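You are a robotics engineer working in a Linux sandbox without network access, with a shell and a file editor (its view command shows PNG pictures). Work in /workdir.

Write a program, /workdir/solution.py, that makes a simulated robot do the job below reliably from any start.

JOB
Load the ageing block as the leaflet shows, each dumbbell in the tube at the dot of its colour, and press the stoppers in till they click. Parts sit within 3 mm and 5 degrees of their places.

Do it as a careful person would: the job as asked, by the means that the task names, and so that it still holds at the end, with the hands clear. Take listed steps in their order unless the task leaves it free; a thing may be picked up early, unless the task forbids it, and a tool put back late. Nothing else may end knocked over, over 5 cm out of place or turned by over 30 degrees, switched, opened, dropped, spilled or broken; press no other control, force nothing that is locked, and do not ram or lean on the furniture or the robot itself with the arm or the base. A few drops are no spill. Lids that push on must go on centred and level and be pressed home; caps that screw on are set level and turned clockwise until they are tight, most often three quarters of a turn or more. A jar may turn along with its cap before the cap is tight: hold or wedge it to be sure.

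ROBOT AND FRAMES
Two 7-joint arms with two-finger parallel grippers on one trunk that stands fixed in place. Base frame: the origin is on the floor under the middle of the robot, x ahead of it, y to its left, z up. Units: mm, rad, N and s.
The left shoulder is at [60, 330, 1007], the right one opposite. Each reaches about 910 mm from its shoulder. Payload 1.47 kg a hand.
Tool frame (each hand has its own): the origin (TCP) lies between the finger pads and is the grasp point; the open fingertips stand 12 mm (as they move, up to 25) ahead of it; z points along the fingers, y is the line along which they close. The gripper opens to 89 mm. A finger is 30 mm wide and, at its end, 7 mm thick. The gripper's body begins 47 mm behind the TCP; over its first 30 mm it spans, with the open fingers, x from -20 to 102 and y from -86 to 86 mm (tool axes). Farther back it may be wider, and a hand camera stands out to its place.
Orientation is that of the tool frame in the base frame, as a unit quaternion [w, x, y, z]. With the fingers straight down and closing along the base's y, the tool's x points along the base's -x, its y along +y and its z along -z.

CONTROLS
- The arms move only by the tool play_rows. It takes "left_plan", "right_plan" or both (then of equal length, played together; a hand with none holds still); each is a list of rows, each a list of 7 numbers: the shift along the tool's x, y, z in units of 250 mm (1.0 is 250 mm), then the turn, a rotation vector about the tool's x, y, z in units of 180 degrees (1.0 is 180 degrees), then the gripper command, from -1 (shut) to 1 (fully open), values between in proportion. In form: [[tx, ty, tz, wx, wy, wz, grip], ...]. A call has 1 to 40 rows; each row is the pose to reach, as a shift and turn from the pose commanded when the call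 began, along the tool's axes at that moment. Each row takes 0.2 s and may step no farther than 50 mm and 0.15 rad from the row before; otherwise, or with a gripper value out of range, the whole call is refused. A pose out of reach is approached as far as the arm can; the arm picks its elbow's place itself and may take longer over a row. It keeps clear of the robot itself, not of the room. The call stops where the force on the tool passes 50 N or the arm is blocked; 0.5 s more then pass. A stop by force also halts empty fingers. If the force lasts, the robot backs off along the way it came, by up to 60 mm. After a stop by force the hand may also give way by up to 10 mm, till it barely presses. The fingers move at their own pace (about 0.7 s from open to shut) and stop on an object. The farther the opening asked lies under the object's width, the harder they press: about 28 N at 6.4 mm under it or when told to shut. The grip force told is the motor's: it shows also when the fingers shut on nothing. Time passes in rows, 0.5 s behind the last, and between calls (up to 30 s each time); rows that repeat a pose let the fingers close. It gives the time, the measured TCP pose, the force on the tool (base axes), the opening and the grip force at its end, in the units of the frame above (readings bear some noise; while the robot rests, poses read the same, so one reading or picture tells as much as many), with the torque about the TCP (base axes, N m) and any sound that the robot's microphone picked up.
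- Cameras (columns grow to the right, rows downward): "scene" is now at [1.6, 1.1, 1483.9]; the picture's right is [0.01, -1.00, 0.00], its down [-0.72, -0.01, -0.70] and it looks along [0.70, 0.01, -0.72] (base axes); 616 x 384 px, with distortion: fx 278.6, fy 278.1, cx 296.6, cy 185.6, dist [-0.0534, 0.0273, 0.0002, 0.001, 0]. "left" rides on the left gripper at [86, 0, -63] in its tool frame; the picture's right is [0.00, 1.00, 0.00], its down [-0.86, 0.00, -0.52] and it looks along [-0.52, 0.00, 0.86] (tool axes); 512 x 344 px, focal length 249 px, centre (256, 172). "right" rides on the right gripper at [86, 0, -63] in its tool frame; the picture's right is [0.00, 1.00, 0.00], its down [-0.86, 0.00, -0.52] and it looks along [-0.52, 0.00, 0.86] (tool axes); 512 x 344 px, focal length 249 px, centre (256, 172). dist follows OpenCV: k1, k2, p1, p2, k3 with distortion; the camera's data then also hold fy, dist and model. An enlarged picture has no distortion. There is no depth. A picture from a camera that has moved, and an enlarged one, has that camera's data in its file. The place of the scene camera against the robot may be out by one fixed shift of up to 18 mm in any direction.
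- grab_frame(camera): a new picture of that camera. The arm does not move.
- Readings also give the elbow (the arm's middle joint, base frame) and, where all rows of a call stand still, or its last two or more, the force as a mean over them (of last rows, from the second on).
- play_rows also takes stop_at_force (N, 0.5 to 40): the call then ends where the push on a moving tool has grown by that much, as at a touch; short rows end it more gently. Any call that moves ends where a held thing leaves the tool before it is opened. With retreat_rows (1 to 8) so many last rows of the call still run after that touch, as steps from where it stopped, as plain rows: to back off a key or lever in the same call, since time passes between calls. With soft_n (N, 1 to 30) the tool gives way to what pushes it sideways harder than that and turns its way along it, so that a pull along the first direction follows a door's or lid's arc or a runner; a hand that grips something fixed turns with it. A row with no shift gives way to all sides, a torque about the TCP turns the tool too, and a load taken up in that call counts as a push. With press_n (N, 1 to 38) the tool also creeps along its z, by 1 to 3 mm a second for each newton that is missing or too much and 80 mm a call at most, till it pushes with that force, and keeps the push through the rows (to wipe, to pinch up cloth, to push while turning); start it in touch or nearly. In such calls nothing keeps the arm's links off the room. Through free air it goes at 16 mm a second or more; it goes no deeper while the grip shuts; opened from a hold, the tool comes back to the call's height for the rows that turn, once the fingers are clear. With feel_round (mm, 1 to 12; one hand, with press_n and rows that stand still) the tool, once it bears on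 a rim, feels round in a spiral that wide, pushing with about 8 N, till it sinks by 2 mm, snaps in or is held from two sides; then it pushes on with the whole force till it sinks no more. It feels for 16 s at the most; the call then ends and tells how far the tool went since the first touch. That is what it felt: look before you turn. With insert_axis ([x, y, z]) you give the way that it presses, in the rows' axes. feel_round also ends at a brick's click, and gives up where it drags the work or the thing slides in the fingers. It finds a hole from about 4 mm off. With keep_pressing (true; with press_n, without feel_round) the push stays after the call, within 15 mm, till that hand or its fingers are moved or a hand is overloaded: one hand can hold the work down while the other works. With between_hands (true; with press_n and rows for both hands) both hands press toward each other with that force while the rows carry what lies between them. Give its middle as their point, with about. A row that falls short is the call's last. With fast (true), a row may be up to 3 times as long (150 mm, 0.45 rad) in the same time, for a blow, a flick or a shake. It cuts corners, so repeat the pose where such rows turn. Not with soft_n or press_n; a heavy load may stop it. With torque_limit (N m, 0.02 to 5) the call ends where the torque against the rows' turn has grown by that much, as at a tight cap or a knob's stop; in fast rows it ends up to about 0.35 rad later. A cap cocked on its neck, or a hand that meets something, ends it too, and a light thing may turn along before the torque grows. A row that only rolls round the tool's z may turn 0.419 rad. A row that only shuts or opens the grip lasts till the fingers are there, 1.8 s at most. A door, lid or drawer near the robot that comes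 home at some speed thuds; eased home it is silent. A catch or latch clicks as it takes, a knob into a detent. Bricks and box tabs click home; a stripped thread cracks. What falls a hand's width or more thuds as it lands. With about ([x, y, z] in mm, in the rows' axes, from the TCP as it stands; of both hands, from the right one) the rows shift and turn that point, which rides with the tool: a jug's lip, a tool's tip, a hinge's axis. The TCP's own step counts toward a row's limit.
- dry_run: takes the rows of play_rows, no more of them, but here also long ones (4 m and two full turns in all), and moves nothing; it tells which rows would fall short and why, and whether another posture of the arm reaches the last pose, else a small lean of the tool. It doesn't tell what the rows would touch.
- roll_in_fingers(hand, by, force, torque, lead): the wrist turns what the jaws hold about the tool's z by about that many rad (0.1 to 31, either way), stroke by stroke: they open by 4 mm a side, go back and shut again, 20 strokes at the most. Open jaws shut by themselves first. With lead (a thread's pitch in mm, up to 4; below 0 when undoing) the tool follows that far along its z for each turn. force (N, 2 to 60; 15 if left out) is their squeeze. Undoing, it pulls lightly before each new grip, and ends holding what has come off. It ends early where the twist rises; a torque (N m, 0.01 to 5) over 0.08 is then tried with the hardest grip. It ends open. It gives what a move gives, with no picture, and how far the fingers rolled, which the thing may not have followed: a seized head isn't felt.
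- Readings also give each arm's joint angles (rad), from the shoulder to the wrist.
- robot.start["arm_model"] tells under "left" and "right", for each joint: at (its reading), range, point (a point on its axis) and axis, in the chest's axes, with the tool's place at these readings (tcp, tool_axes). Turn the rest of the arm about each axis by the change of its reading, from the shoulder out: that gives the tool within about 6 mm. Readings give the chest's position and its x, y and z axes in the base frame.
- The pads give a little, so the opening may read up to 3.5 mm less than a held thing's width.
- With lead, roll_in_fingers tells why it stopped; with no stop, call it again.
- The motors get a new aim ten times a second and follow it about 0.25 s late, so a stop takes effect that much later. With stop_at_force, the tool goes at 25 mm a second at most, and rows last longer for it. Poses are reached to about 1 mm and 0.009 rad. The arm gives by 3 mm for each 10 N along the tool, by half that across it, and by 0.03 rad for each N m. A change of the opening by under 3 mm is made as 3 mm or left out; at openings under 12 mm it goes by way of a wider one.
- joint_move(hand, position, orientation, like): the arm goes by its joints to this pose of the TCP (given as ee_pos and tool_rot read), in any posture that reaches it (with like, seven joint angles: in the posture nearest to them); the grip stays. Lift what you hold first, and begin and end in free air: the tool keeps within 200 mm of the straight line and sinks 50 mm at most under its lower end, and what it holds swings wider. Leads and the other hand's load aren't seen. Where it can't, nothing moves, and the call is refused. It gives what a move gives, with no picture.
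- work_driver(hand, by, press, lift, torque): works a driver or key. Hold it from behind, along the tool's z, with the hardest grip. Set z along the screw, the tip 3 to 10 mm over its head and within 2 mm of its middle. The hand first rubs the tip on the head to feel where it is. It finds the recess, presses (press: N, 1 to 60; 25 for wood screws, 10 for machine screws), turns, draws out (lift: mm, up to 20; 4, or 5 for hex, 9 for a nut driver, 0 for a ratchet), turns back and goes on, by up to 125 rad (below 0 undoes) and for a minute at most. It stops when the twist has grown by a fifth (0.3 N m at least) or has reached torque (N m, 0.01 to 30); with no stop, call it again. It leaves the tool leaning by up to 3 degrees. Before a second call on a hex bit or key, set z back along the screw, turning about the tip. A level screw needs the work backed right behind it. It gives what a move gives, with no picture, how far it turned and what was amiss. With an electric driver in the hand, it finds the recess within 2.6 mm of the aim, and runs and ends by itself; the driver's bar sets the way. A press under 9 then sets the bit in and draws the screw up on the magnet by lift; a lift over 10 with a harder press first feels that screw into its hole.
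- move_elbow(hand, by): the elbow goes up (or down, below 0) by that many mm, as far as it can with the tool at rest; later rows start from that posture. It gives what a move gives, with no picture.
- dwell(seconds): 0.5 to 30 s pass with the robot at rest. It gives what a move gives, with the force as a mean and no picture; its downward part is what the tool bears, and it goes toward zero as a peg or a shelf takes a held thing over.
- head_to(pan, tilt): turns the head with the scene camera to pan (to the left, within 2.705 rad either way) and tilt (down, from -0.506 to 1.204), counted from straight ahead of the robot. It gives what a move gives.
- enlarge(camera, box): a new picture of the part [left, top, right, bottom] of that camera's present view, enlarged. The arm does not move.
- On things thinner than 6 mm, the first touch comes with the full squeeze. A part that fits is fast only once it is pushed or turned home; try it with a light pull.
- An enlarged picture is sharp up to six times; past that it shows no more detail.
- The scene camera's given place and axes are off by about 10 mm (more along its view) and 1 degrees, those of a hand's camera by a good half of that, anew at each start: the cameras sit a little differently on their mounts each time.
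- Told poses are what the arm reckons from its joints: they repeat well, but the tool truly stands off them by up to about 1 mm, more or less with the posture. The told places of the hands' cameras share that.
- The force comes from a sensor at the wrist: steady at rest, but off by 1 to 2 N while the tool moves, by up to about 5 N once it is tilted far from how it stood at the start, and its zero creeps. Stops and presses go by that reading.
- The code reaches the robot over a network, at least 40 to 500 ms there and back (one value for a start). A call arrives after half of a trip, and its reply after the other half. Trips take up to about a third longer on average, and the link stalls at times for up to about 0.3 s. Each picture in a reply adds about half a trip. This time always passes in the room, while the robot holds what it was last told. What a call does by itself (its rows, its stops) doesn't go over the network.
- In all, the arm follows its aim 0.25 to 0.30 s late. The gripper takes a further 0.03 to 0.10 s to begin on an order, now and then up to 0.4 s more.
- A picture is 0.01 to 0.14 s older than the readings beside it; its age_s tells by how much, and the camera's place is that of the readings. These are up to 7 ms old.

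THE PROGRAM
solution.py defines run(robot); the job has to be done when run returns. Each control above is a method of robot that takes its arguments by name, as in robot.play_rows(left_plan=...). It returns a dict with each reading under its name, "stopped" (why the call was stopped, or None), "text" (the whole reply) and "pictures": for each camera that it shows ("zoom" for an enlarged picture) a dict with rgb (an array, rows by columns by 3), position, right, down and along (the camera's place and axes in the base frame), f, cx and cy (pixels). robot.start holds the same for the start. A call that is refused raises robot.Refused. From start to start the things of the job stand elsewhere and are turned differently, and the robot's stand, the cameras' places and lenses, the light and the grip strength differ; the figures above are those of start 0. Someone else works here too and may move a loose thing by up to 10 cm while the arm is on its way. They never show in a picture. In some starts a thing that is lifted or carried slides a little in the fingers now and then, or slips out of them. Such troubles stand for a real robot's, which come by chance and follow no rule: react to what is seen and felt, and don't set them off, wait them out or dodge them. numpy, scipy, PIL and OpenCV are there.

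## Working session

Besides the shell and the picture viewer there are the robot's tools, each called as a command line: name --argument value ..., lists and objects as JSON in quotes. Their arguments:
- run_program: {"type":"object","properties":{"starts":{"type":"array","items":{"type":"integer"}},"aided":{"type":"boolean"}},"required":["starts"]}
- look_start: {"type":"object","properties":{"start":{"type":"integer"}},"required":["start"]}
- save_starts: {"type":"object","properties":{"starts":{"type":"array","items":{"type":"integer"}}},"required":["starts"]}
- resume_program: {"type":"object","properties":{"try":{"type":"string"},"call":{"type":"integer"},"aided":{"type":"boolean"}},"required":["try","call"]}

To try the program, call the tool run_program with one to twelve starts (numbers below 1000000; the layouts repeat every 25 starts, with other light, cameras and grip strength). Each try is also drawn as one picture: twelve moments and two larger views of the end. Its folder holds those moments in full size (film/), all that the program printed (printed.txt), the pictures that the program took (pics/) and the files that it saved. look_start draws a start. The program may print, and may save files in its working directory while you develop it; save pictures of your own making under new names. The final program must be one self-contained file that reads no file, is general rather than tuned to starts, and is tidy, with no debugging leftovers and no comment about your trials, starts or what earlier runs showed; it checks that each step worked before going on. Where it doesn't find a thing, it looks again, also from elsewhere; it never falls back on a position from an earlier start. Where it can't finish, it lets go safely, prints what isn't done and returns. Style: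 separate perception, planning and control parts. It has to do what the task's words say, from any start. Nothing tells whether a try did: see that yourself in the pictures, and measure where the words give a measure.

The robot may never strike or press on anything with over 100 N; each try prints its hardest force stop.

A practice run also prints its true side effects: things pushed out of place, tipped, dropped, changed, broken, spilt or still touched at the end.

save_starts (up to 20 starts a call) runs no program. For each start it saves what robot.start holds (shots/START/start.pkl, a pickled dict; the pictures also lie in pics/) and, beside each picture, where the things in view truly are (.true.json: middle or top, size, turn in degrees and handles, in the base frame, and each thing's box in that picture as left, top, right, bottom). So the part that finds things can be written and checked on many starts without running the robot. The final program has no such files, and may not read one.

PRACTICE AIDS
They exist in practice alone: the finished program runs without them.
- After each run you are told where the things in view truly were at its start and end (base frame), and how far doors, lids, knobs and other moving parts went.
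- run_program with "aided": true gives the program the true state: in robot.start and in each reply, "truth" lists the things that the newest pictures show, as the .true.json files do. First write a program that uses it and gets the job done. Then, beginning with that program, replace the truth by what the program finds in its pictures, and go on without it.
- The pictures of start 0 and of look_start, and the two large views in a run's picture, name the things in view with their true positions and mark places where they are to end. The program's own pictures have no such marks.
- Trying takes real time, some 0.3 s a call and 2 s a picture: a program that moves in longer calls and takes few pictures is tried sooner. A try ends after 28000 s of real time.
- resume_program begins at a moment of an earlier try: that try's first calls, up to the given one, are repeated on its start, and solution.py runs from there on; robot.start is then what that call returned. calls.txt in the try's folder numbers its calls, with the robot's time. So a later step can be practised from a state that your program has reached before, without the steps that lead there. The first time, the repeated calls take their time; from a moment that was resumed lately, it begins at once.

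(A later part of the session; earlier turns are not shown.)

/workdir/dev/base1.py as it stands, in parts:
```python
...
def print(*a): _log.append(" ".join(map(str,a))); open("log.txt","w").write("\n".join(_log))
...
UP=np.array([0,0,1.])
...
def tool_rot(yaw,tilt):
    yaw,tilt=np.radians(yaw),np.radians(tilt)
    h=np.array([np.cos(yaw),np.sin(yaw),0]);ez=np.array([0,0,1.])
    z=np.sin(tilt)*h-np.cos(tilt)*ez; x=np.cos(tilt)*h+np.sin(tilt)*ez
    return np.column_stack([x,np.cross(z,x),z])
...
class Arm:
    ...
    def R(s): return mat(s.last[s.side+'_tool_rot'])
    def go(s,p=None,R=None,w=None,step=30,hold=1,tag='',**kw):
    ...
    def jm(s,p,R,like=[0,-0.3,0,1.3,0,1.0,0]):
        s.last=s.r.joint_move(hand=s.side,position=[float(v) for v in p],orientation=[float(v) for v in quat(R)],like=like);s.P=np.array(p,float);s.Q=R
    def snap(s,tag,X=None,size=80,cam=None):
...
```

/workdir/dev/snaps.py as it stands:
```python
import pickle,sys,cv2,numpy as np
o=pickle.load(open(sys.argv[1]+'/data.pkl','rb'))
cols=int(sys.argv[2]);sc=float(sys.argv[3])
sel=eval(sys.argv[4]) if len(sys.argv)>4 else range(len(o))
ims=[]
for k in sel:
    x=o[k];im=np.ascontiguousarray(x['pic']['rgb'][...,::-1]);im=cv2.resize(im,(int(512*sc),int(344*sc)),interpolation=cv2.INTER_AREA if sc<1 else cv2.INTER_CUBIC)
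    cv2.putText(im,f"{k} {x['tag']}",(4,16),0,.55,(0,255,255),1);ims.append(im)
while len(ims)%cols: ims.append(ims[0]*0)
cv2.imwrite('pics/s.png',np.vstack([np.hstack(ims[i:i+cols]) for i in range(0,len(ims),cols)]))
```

View /workdir/pics/s.png

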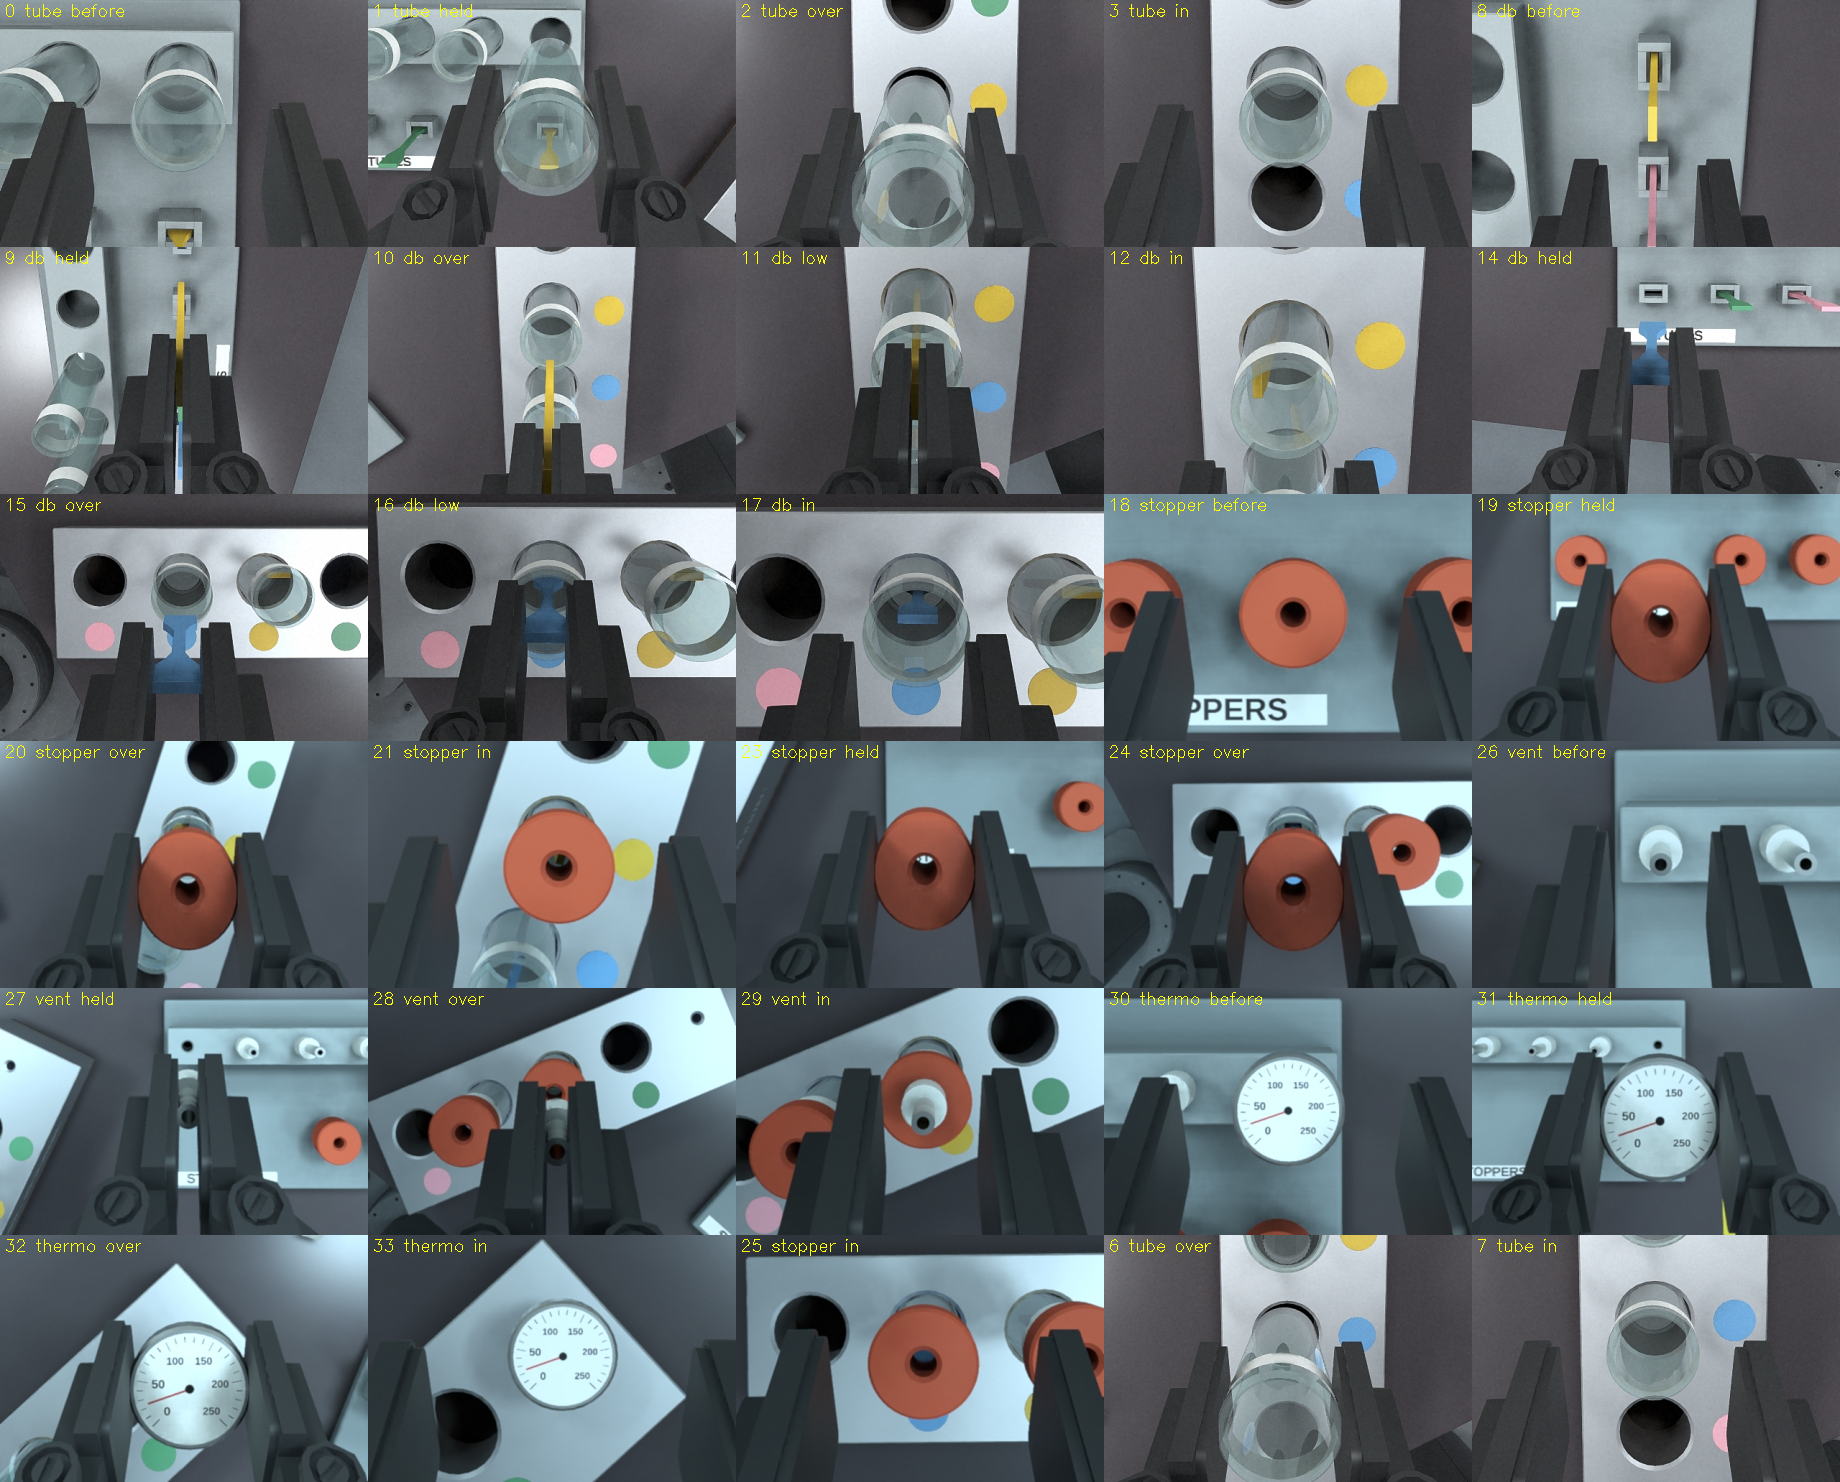

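```bash
cd /workdir; awk '{printf "%s:%s ", $1, substr($4,1,4)}' runs/009_start2/calls.txt | tr ' ' '\n' | grep -v play | tr '\n' ' '; cat dev/base1.py > solution.py; cat >> solution.py <<'E'
def run(robot):
    a=Arm(robot,'right');a.w=0
    X=a.p+a.R[:,2]*16
    a.snap('s',X)
    def tr(r): print('    ',r.get('clock'),[(t['name'][-8:],t['centre'],t['yaw'],t['tilt']) for t in r.get('truth',[]) if np.hypot(*(np.array(t['centre'])-X)[:2])<22 or 'block' in t['name']])
    ax=[float(v) for v in a.R.T@-UP]
    tr(a.go(a.P-UP*25,step=3,stop_at_force=4))
    for f in (10,18,22,26,30,34,38):
        tr(a.go(hold=6,press_n=f,insert_axis=ax))
    print(a.last['text'],list(a.last))
    tr(a.go(w=40,hold=3))
    for k in range(6): tr(robot.dwell(seconds=.5))
    tr(a.go(a.P+UP*60))
    a.snap('s',X)
E
```

```text
1:join 2:join 5:enla 10:enla 13:enla 20:enla 23:enla 28:enla 31:enla 38:enla 41:enla 46:enla 48:enla 52:enla 55:enla 58:enla 63:enla 65:enla 69:enla 72:enla 77:enla 82:enla 84:enla 104:enla 107:enla 112:enla 114:enla 134:enla 137:enla 142:enla 144:enla 161:enla 164:enla 169:enla 172:enla 177:enla 182:grab 
```

resume_program --try "009_start2" --call 115 --aided true

```text
start 2: the program ran to its end; ended at 195 s after 18 calls; force stops 0; side effects: ta stopper1 is still touched; picture: runs/010_start2/film.png
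truly, at the start (base frame, mm): ageing block middle [600.0, 51.0, 855.0], turned -28.0 degrees; ageing tube middle [659.0, 415.0, 888.0], turned -83.0 degrees; small dumbbell middle [593.0, 299.0, 875.0], turned -83.0 degrees; vent pipe middle [702.0, -122.0, 873.0], turned -92.0 degrees; ageing tube middle [665.0, 362.0, 888.0], turned -83.0 degrees; small dumbbell middle [581.0, 406.0, 875.0], turned -83.0 degrees; vent pipe middle [701.0, -166.0, 873.0], turned -92.0 degrees; ageing tube middle [671.0, 308.0, 888.0], turned -83.0 degrees; small dumbbell middle [599.0, 245.0, 875.0], turned -83.0 degrees; vent pipe middle [700.0, -210.0, 873.0], turned -92.0 degrees; ageing tube middle [678.0, 254.0, 888.0], turned -83.0 degrees; small dumbbell middle [587.0, 353.0, 875.0], turned -83.0 degrees; vent pipe middle [698.0, -254.0, 873.0], turned -92.0 degrees; dial thermometer middle [697.0, -299.0, 875.0], turned -92.0 degrees; stopper middle [626.0, -128.0, 851.0], turned -92.0 degrees; stopper middle [624.0, -182.0, 851.0], turned -92.0 degrees
truly, at the end (base frame, mm): ageing block middle [600.0, 51.0, 855.0], turned -28.0 degrees; ageing tube middle [659.0, 415.0, 888.0], turned -83.0 degrees; small dumbbell middle [593.0, 299.0, 875.0], turned -83.0 degrees; ageing tube middle [665.0, 362.0, 888.0], turned -83.0 degrees; small dumbbell middle [561.0, 85.0, 879.0], turned -35.0 degrees; vent pipe middle [701.0, -166.0, 873.0], turned -92.0 degrees; ageing tube middle [562.0, 80.0, 888.0], turned -117.0 degrees; small dumbbell middle [608.0, 60.0, 880.0], turned -28.0 degrees; vent pipe middle [700.0, -210.0, 873.0], turned -92.0 degrees; ageing tube middle [605.0, 56.0, 888.0], turned -118.0 degrees; small dumbbell middle [587.0, 353.0, 875.0], turned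 -83.0 degrees; vent pipe middle [698.0, -254.0, 873.0], turned -92.0 degrees; dial thermometer middle [697.0, -299.0, 875.0], turned -92.0 degrees; stopper middle [562.0, 80.0, 939.0], turned -27.0 degrees; stopper middle [606.0, 56.0, 940.0], turned -99.0 degrees; stopper middle [623.0, -237.0, 851.0], turned -92.0 degrees
```

```bash
cd /workdir; d=$(ls -d runs/* | tail -1); cat $d/log.txt | sed 's/  */ /g' | cut -c1-400 | grep -v '^left_\|^chest'
```

```text
 snap s [('dumbbell', [562.0, 81.0, 879.0], -29.0, 0), ('ing tube', [562.0, 81.0, 888.0], -119.0, 0), ('stopper', [562.0, 80.0, 958.0], -28.0, 0)]
 r [558.7 73.2 955.2] err [-0.2 0.6 6.9] [-1.2 3.7 4.3] F [0.4, -0.2, 1.4] [-0.04, 0.08, 0.03] w 34.0 27.5 stopped in row 9 (right hand): the force on the tool changed by as much as was asked; the commanded pose now lies on the row's line, as far along as the tool got ["stopped in row 9 (right hand): the force on the tool changed by as much as was asked; the commanded pose now lies on the row's li
 170.4 [('ng block', [600.0, 51.0, 855.0], -28.0, 0), ('dumbbell', [562.0, 80.0, 880.0], -29.0, 0), ('ing tube', [562.0, 80.0, 888.0], -119.0, 0), ('stopper', [562.0, 81.0, 940.0], -28.0, 0)]
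 r [558.5 73.8 962.1] err [ 0.5 0.2 -0.2] [ 5.1 -2.1 3. ] F [-1.8, -1.4, 10.4] [-0.06, 0.18, 0.04] w 34.0 27.5 
 172.4 [('ng block', [600.0, 51.0, 855.0], -28.0, 0), ('dumbbell', [562.0, 80.0, 879.0], -28.0, 0), ('ing tube', [562.0, 81.0, 888.0], -118.0, 0), ('stopper', [563.0, 81.0, 940.0], -28.0, 0)]
 r [559. 74. 961.9] err [ 0.8 0.2 -0.7] [14.4 -9. 2.9] F [-4.4, -2.0, 17.9] [-0.01, 0.15, 0.06] w 34.0 27.9 
 174.4 [('ng block', [600.0, 51.0, 855.0], -28.0, 0), ('dumbbell', [562.0, 81.0, 880.0], -28.0, 1), ('ing tube', [562.0, 81.0, 888.0], -118.0, 1), ('stopper', [564.0, 81.0, 940.0], -28.0, 1)]
 r [559.8 74.2 961.2] err [ 0.2 0.4 -0.9] [17. -9.7 3.1] F [-5.6, -3.3, 21.5] [0.07, 0.31, 0.08] w 34.0 27.8 ['heard: snap'] 
 176.4 [('ng block', [600.0, 51.0, 855.0], -28.0, 0), ('dumbbell', [562.0, 81.0, 880.0], -28.0, 2), ('ing tube', [562.0, 81.0, 888.0], -118.0, 2), ('stopper', [564.0, 82.0, 939.0], -28.0, 2)]
 r [560. 74.6 960.3] err [ 0.3 0.4 -1.1] [ 21. -17.5 5.6] F [-4.1, -2.1, 24.5] [0.17, 0.23, 0.09] w 34.0 28.4 
 178.3 [('ng block', [600.0, 51.0, 855.0], -28.0, 0), ('dumbbell', [562.0, 81.0, 880.0], -28.0, 2), ('ing tube', [562.0, 81.0, 888.0], -118.0, 2), ('stopper', [564.0, 82.0, 939.0], -28.0, 2)]
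 r [560.3 75. 959.2] err [ 0.6 0.9 -2.8] [ 26.8 -18.6 4.3] F [-4.7, -2.0, 27.9] [0.2, 0.24, 0.08] w 34.0 28.0 
 180.3 [('ng block', [600.0, 51.0, 855.0], -28.0, 0), ('dumbbell', [564.0, 85.0, 880.0], -28.0, 9), ('ing tube', [562.0, 81.0, 888.0], -118.0, 3), ('stopper', [564.0, 82.0, 939.0], -28.0, 3)]
 r [560.9 75.9 956.4] err [ -0.1 0.5 -15.4] [ 22. -19.2 5.3] F [-5.1, -1.8, 26.5] [0.12, 0.18, 0.04] w 33.6 28.2 
 182.3 [('ng block', [600.0, 51.0, 855.0], -28.0, 0), ('dumbbell', [564.0, 85.0, 879.0], -33.0, 9), ('ing tube', [562.0, 81.0, 888.0], -118.0, 1), ('stopper', [563.0, 81.0, 939.0], -27.0, 1)]
 r [560.8 76.4 941. ] err [ 0.5 1.1 -20.1] [ 23.8 -23.2 7.4] F [-5.5, -1.6, 29.4] [-0.04, 0.18, 0.06] w 33.6 26.6 
 184.9 [('ng block', [600.0, 51.0, 855.0], -28.0, 0), ('dumbbell', [562.0, 85.0, 879.0], -35.0, 6), ('ing tube', [562.0, 80.0, 888.0], -117.0, 1), ('stopper', [563.0, 80.0, 939.0], -27.0, 1)]
clock: 184.9
right_ee_pos: [561.3, 77.5, 920.9]
right_tool_rot: [-0.143, 0.821, 0.495, 0.246]
right_contact_force: [-5.5, -1.6, 29.4]
right_mean force: [-5.27, -1.44, 29.14]
right_torque: [-0.04, 0.18, 0.06]
right_opening: 33.6
right_finger_force: 26.6
right_joint angles: [0.949, 0.377, -0.319, 1.894, 0.791, 0.463, -1.045]
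right_elbow: [163.0, -214.1, 1260.9]
right joints allow a turn about the tool's z of: [4.363, -3.316]
head pan, tilt: [0.087, 0.812] ['stopped', 'text', 'clock', 'left_ee_pos', 'left_tool_rot', 'left_contact_force', 'left_mean force', 'left_torque', 'left_opening', 'left_finger_force', 'left_joint angles', 'left_elbow', 'right_ee_pos', 'right_tool_rot', 'right_contact_force', 'right_mean force', 'right_torque', 'right_opening', 'right_finger_force', 'right_joint angles', 'right_elbow', "right join
 r [561.3 77.5 920.9] err [-0.4 -0.2 0.4] [ 22.3 -23.5 4.3] F [-0.8, -1.0, 0.7] [-0.01, 0.06, -0.01] w 39.1 0.1 
 187.4 [('ng block', [600.0, 51.0, 855.0], -28.0, 0), ('dumbbell', [561.0, 85.0, 879.0], -35.0, 6), ('ing tube', [562.0, 80.0, 888.0], -117.0, 0), ('stopper', [562.0, 80.0, 939.0], -27.0, 0)]
 188.5 [('ng block', [600.0, 51.0, 855.0], -28.0, 0), ('dumbbell', [561.0, 85.0, 879.0], -35.0, 6), ('ing tube', [562.0, 80.0, 888.0], -117.0, 0), ('stopper', [562.0, 80.0, 939.0], -27.0, 0)]
 189.5 [('ng block', [600.0, 51.0, 855.0], -28.0, 0), ('dumbbell', [561.0, 85.0, 879.0], -35.0, 6), ('ing tube', [562.0, 80.0, 888.0], -117.0, 0), ('stopper', [562.0, 80.0, 939.0], -27.0, 0)]
 190.6 [('ng block', [600.0, 51.0, 855.0], -28.0, 0), ('dumbbell', [561.0, 85.0, 879.0], -35.0, 6), ('ing tube', [562.0, 80.0, 888.0], -117.0, 0), ('stopper', [562.0, 80.0, 939.0], -27.0, 0)]
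 191.6 [('ng block', [600.0, 51.0, 855.0], -28.0, 0), ('dumbbell', [561.0, 85.0, 879.0], -35.0, 6), ('ing tube', [562.0, 80.0, 888.0], -117.0, 0), ('stopper', [562.0, 80.0, 939.0], -27.0, 0)]
 192.7 [('ng block', [600.0, 51.0, 855.0], -28.0, 0), ('dumbbell', [561.0, 85.0, 879.0], -35.0, 6), ('ing tube', [562.0, 80.0, 888.0], -117.0, 0), ('stopper', [562.0, 80.0, 939.0], -27.0, 0)]
 193.7 [('ng block', [600.0, 51.0, 855.0], -28.0, 0), ('dumbbell', [561.0, 85.0, 879.0], -35.0, 6), ('ing tube', [562.0, 80.0, 888.0], -117.0, 0), ('stopper', [562.0, 80.0, 939.0], -27.0, 0)]
 r [561.3 77.5 980.9] err [ -3. -4.5 -24.7] [-3.8 -0.6 5.8] F [0.6, -0.2, 0.8] [-0.05, 0.12, 0.04] w 39.5 0.0 
 195.1 [('ng block', [600.0, 51.0, 855.0], -28.0, 0), ('dumbbell', [561.0, 85.0, 879.0], -35.0, 6), ('ing tube', [562.0, 80.0, 888.0], -117.0, 0), ('stopper', [562.0, 80.0, 939.0], -27.0, 0)]
 snap s [('dumbbell', [561.0, 85.0, 879.0], -35.0, 6), ('ing tube', [562.0, 80.0, 888.0], -117.0, 0), ('stopper', [562.0, 80.0, 939.0], -27.0, 0)]
```

```bash
cd /workdir; cat dev/base1.py > solution.py; cat >> solution.py <<'E'
def run(robot):
    L=Arm(robot,'left');Rr=Arm(robot,'right')
    L.jm([430,380,1170],tool_rot(0,31));Rr.jm([430,-380,1170],tool_rot(0,31))
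    def look(a,X,dist,yaw,tilt,size,tag):
        R=tool_rot(yaw,tilt); al=R@np.array([-.5165,0,.8563])
        a.go(np.array(X)-al*dist-R@np.array([86,0,-63.5]),R,w=88.8); a.snap(tag,X if size else None,size)
    look(L,[850,200,950],420,0,70,0,'leaf');look(L,[850,200,950],420,-35,60,0,'leaf')
    look(L,[740,370,900],260,0,75,120,'tube');look(L,[661,369,880],200,0,75,90,'db')
    look(L,[740,370,938],150,0,31,45,'tube top')
    look(L,[654,110,880],150,-10,31,0,'b');
    Rb=Rot.from_rotvec([0,0,np.radians(-161)]).as_matrix();X=np.array([666,151,880])+Rb@[90,0,0]
    look(L,X,170,-20,31,90,'small hole')
    L.go([430,380,1170],tool_rot(0,31))
    look(Rr,[712,-288,885],220,-7,80,80,'vent');look(Rr,[649,-187,851],200,-7,80,45,'stopper');look(Rr,[649,-187,864],150,-7,31,45,'stopper top');look(Rr,[712,-288,900],160,-7,31,60,'top')
    Rr.go([430,-380,1170],tool_rot(0,31))
E
```

```text
(no output)
```

run_program --starts '[11]' --aided true

```text
start 11: the program ran to its end; ended at 45 s after 26 calls; force stops 0; side effects: none; picture: runs/011_start11/film.png
truly, at the start (base frame, mm): ageing block middle [666.0, 151.0, 855.0], turned -161.0 degrees; ageing tube middle [739.0, 478.0, 888.0], turned -90.0 degrees; small dumbbell middle [661.0, 369.0, 875.0], turned -90.0 degrees; vent pipe middle [732.0, -134.0, 873.0], turned -97.0 degrees; ageing tube middle [739.0, 424.0, 888.0], turned -90.0 degrees; small dumbbell middle [660.0, 477.0, 875.0], turned -90.0 degrees; vent pipe middle [727.0, -178.0, 873.0], turned -97.0 degrees; ageing tube middle [740.0, 370.0, 888.0], turned -90.0 degrees; small dumbbell middle [661.0, 315.0, 875.0], turned -90.0 degrees; vent pipe middle [721.0, -222.0, 873.0], turned -97.0 degrees; ageing tube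 middle [740.0, 316.0, 888.0], turned -90.0 degrees; small dumbbell middle [660.0, 423.0, 875.0], turned -90.0 degrees; vent pipe middle [715.0, -265.0, 873.0], turned -97.0 degrees; dial thermometer middle [709.0, -310.0, 875.0], turned -97.0 degrees; stopper middle [656.0, -133.0, 851.0], turned -97.0 degrees; stopper middle [649.0, -187.0, 851.0], turned -97.0 degrees
truly, at the end (base frame, mm): ageing block middle [666.0, 151.0, 855.0], turned -161.0 degrees; ageing tube middle [739.0, 478.0, 888.0], turned -90.0 degrees; small dumbbell middle [661.0, 369.0, 875.0], turned -90.0 degrees; vent pipe middle [732.0, -134.0, 873.0], turned -97.0 degrees; ageing tube middle [739.0, 424.0, 888.0], turned -90.0 degrees; small dumbbell middle [660.0, 477.0, 875.0], turned -90.0 degrees; vent pipe middle [727.0, -178.0, 873.0], turned -97.0 degrees; ageing tube middle [740.0, 370.0, 888.0], turned -90.0 degrees; small dumbbell middle [661.0, 315.0, 875.0], turned -90.0 degrees; vent pipe middle [721.0, -222.0, 873.0], turned -97.0 degrees; ageing tube middle [740.0, 316.0, 888.0], turned -90.0 degrees; small dumbbell middle [660.0, 423.0, 875.0], turned -90.0 degrees; vent pipe middle [715.0, -265.0, 873.0], turned -97.0 degrees; dial thermometer middle [709.0, -310.0, 875.0], turned -97.0 degrees; stopper middle [656.0, -133.0, 851.0], turned -97.0 degrees; stopper middle [649.0, -187.0, 851.0], turned -97.0 degrees
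```

```bash
cd /workdir; d=$(ls -d runs/* | tail -1); grep -c . $d/log.txt; grep short $d/log.txt | cut -c1-300; python3 dev/snaps.py $d 3 1.2 "[0,1,2,3,4,6,7,8,9,10]"
```

```text
21
```

View /workdir/pics/s.png

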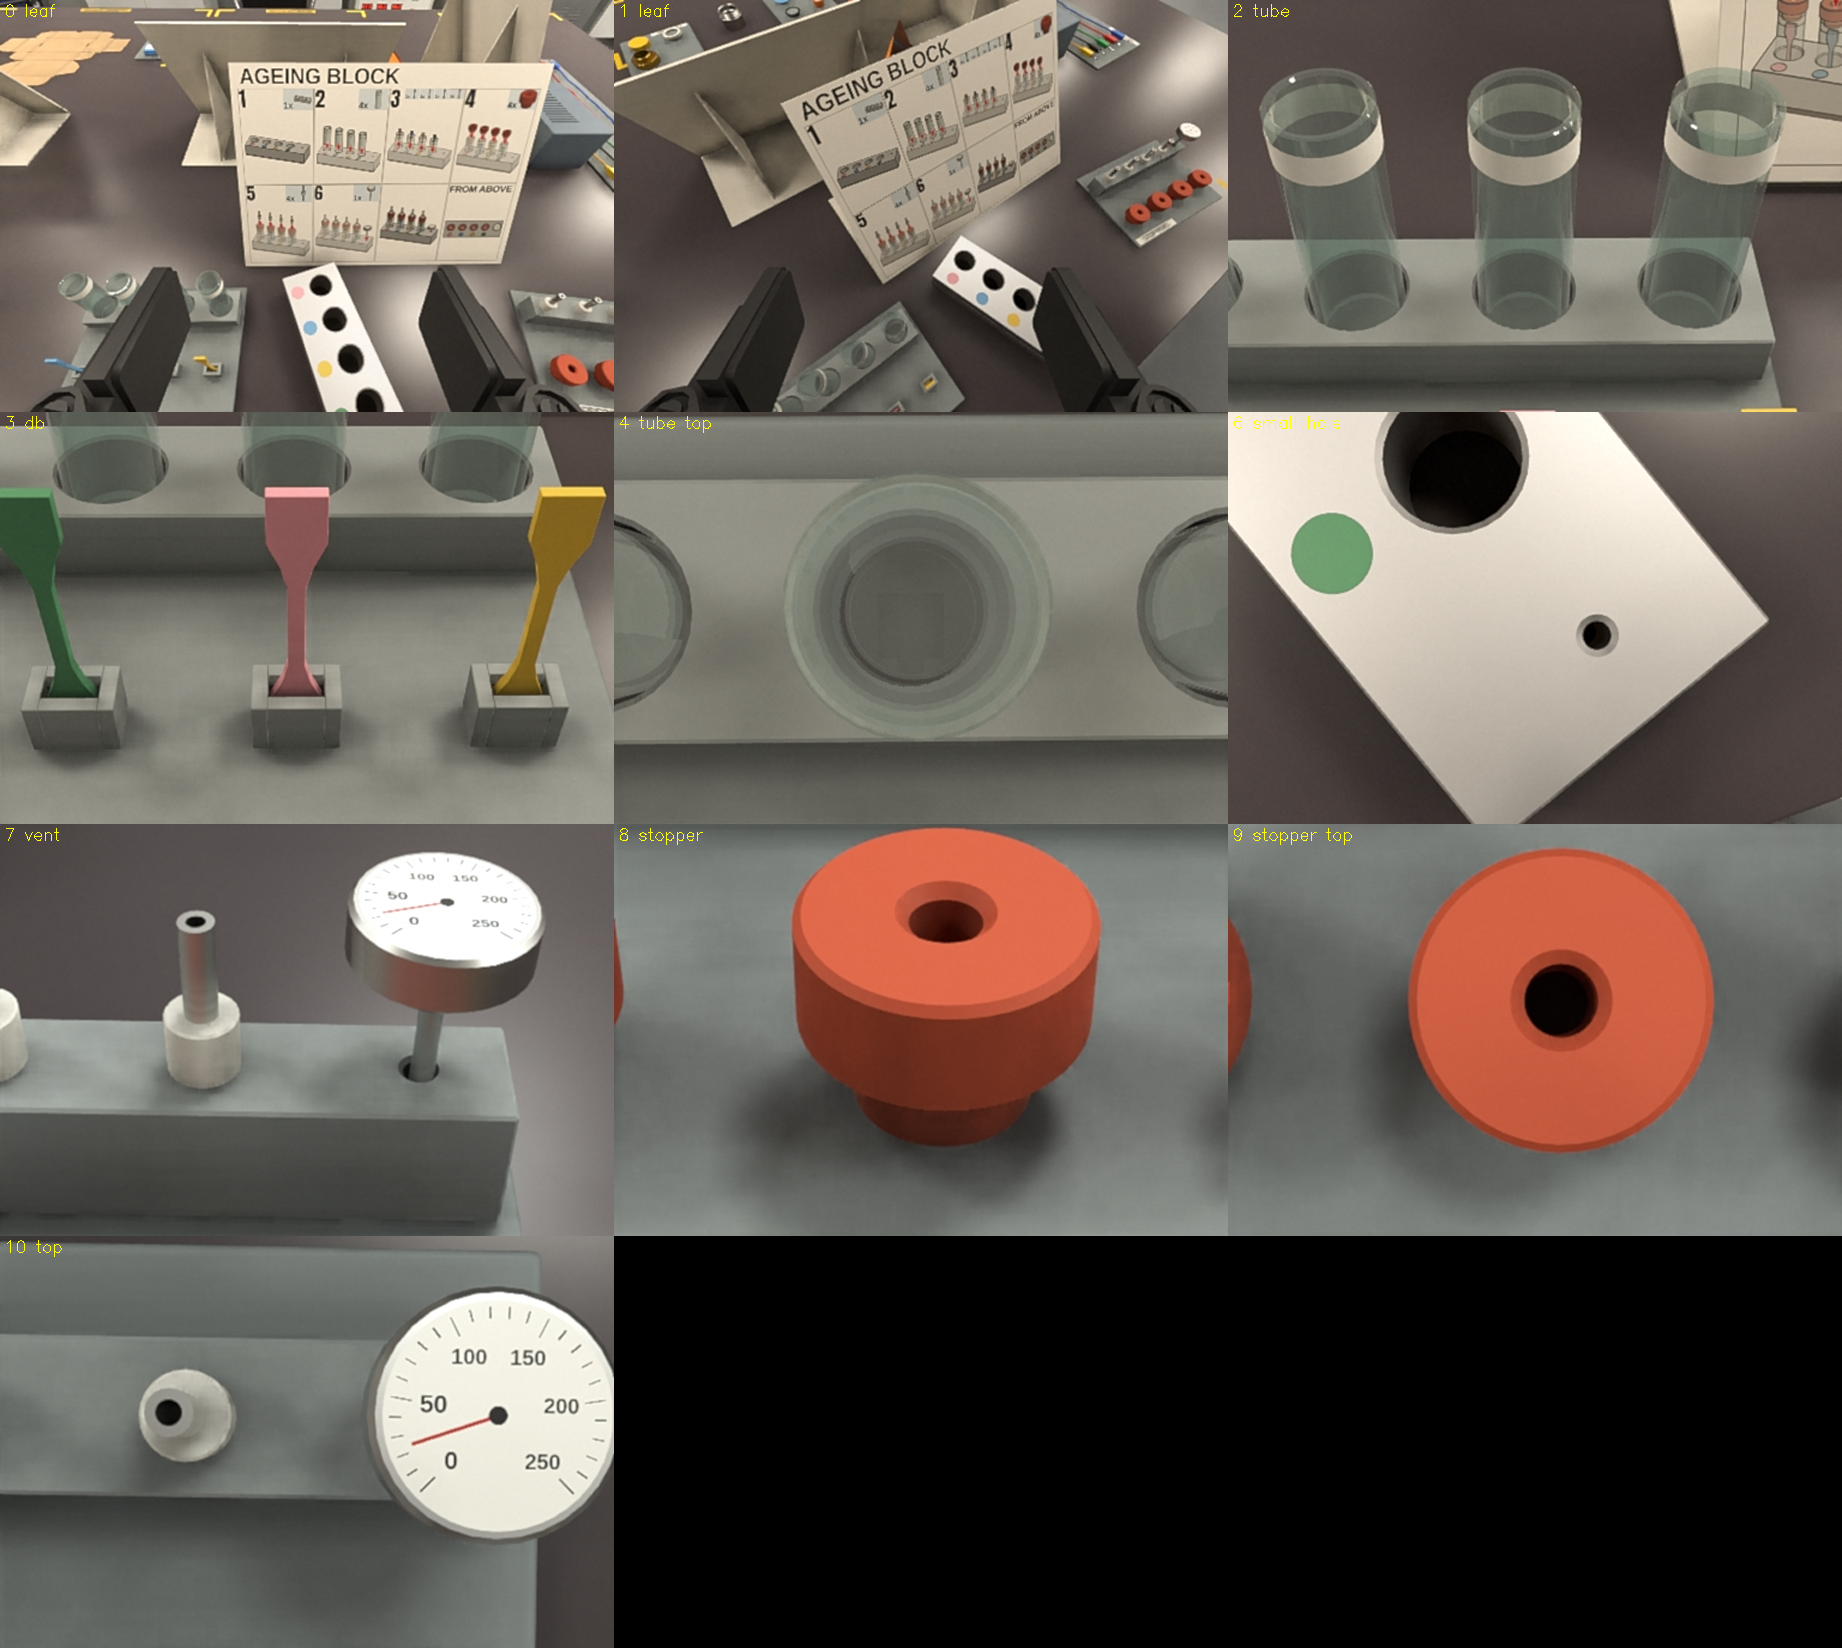

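```bash
cd /workdir; ls -la . dev runs; cat dev/base1.py
```

```text
.:
total 36
drwxr-xr-x  7 agent agent 4096 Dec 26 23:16 .
drwxr-xr-x 22 root  root  4096 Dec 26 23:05 ..
drwxr-xr-x  2 agent agent 4096 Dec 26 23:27 dev
drwxr-xr-x  2 agent agent 4096 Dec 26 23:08 pics
drwxr-xr-x 22 agent agent 4096 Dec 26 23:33 runs
drwxr-xr-x 14 agent agent 4096 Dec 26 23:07 shots
-rw-r--r--  1 agent agent 4085 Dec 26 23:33 solution.py
drwxr-xr-x  3 agent agent 4096 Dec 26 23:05 start0
-rw-r--r--  1 agent agent  588 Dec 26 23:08 tools_sheet.py

dev:
total 44
drwxr-xr-x 2 agent agent 4096 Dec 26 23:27 .
drwxr-xr-x 7 agent agent 4096 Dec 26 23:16 ..
-rw-r--r-- 1 agent agent 1934 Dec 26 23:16 base0.py
-rw-r--r-- 1 agent agent 3062 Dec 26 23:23 base1.py
-rw-r--r-- 1 agent agent 2451 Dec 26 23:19 cal.pkl
-rw-r--r-- 1 agent agent 1171 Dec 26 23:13 fing.py
-rw-r--r-- 1 agent agent 5949 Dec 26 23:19 p0.py
-rw-r--r-- 1 agent agent  591 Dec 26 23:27 snaps.py
-rw-r--r-- 1 agent agent 1146 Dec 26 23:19 t_cal.py
-rw-r--r-- 1 agent agent 1700 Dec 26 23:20 t_geo.py

runs:
total 88
drwxr-xr-x 22 agent agent 4096 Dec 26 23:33 .
drwxr-xr-x  7 agent agent 4096 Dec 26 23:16 ..
drwxr-xr-x  3 agent agent 4096 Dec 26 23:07 002_start0
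drwxr-xr-x  4 agent agent 4096 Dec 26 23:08 003_start0
drwxr-xr-x  4 agent agent 4096 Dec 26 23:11 004_start0
drwxr-xr-x  4 agent agent 4096 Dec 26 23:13 005_start0
drwxr-xr-x  4 agent agent 4096 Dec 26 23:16 006_start0
drwxr-xr-x  4 agent agent 4096 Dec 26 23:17 007_start1
drwxr-xr-x  4 agent agent 4096 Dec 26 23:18 007_start10
drwxr-xr-x  4 agent agent 4096 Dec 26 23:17 007_start11
drwxr-xr-x  4 agent agent 4096 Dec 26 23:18 007_start2
drwxr-xr-x  4 agent agent 4096 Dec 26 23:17 007_start3
drwxr-xr-x  4 agent agent 4096 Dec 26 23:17 007_start4
drwxr-xr-x  4 agent agent 4096 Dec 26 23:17 007_start5
drwxr-xr-x  4 agent agent 4096 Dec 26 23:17 007_start6
drwxr-xr-x  4 agent agent 4096 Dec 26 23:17 007_start7
drwxr-xr-x  4 agent agent 4096 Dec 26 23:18 007_start8
drwxr-xr-x  4 agent agent 4096 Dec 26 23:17 007_start9
drwxr-xr-x  4 agent agent 4096 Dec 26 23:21 008_start3
drwxr-xr-x  4 agent agent 4096 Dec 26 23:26 009_start2
drwxr-xr-x  4 agent agent 4096 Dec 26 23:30 010_start2
drwxr-xr-x  4 agent agent 4096 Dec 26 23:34 011_start11
_log=[]
def print(*a): _log.append(" ".join(map(str,a))); open("log.txt","w").write("\n".join(_log))
import pickle
import numpy as np
from scipy.spatial.transform import Rotation as Rot
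np.set_printoptions(precision=1,suppress=True,linewidth=200)
UP=np.array([0,0,1.])
def quat(R):
    q=Rot.from_matrix(R).as_quat(); return [q[3],q[0],q[1],q[2]]
def mat(q): return Rot.from_quat([q[1],q[2],q[3],q[0]]).as_matrix()
def tool_rot(yaw,tilt):
    yaw,tilt=np.radians(yaw),np.radians(tilt)
    h=np.array([np.cos(yaw),np.sin(yaw),0]);ez=np.array([0,0,1.])
    z=np.sin(tilt)*h-np.cos(tilt)*ez; x=np.cos(tilt)*h+np.sin(tilt)*ez
    return np.column_stack([x,np.cross(z,x),z])
SN=[]
class Arm:
    def __init__(s,robot,side):
        s.r=robot;s.side=side;s.last=robot.start;s.w=s.last[side+'_opening'];s.P=s.p;s.Q=s.R
    @property
    def p(s): return np.array(s.last[s.side+'_ee_pos'],float)
    @property
    def R(s): return mat(s.last[s.side+'_tool_rot'])
    def go(s,p=None,R=None,w=None,step=30,hold=1,tag='',**kw):
        R=s.Q if R is None else R
        p=s.P if p is None else np.array(p,float)
        if w is not None: s.w=w
        d=s.Q.T@(p-s.P); wv=Rot.from_matrix(s.Q.T@R).as_rotvec()
        n=int(max(1,np.ceil(np.linalg.norm(d)/step),np.ceil(np.linalg.norm(wv)/0.14)))
        rows=[[*(d*k/n/250),*(wv*k/n/np.pi),min(1,s.w/44.4-1)] for k in list(range(1,n+1))+[n]*hold]
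        s.last=L=s.r.play_rows(**{s.side+'_plan':[[float(v) for v in r] for r in rows]},**kw)
        s.P,s.Q=p,R
        extra=[l for l in L['text'].split('\n') if not l.startswith(('left_','right_','chest','head','clock','left joints','right joints'))]
        print(tag,s.side[0],p,'err',s.p-p,Rot.from_matrix(s.R@R.T).as_rotvec()*1e3,'F',L[s.side+'_contact_force'],L[s.side+'_torque'],'w',L[s.side+'_opening'],L[s.side+'_finger_force'],L['stopped'] or '',extra or '',[k for k in L if 'sound' in k] or '')
        if L['stopped'] or 'press_n' in kw: s.P=s.p
        return L
    def jm(s,p,R,like=[0,-0.3,0,1.3,0,1.0,0]):
        s.last=s.r.joint_move(hand=s.side,position=[float(v) for v in p],orientation=[float(v) for v in quat(R)],like=like);s.P=np.array(p,float);s.Q=R
    def snap(s,tag,X=None,size=80,cam=None):
        p=s.p;R=s.R
        if X is None: r=s.r.grab_frame(camera=s.side);pic=r['pictures'][s.side]
        else:
            C=R@np.array([[0,1,0],[-.8563,0,-.5165],[-.5165,0,.8563]]).T; c=(np.array(X)-p-R@[86,0,-63.5])@C
            u=c[:2]/c[2]*248.7+[256,172];h=max(size/2/c[2]*248.7,29);u=np.clip(u,[h*1.488,h],[512-h*1.488,344-h])
            r=s.r.enlarge(camera=s.side,box=[float(v) for v in (u[0]-h*1.488,u[1]-h,u[0]+h*1.488,u[1]+h)]);pic=r['pictures']['zoom']
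        SN.append(dict(tag=tag,side=s.side,pic=pic,last={k:v for k,v in s.last.items() if k!='pictures'},truth=r.get('truth')));pickle.dump(SN,open('data.pkl','wb'))
        if X is not None: print('   snap',tag,[(t['name'][-8:],t['centre'],t['yaw'],t['tilt']) for t in r.get('truth',[]) if np.hypot(*(np.array(t['centre'])-X)[:2])<22 and 'board' not in t['name']])
        return r
```

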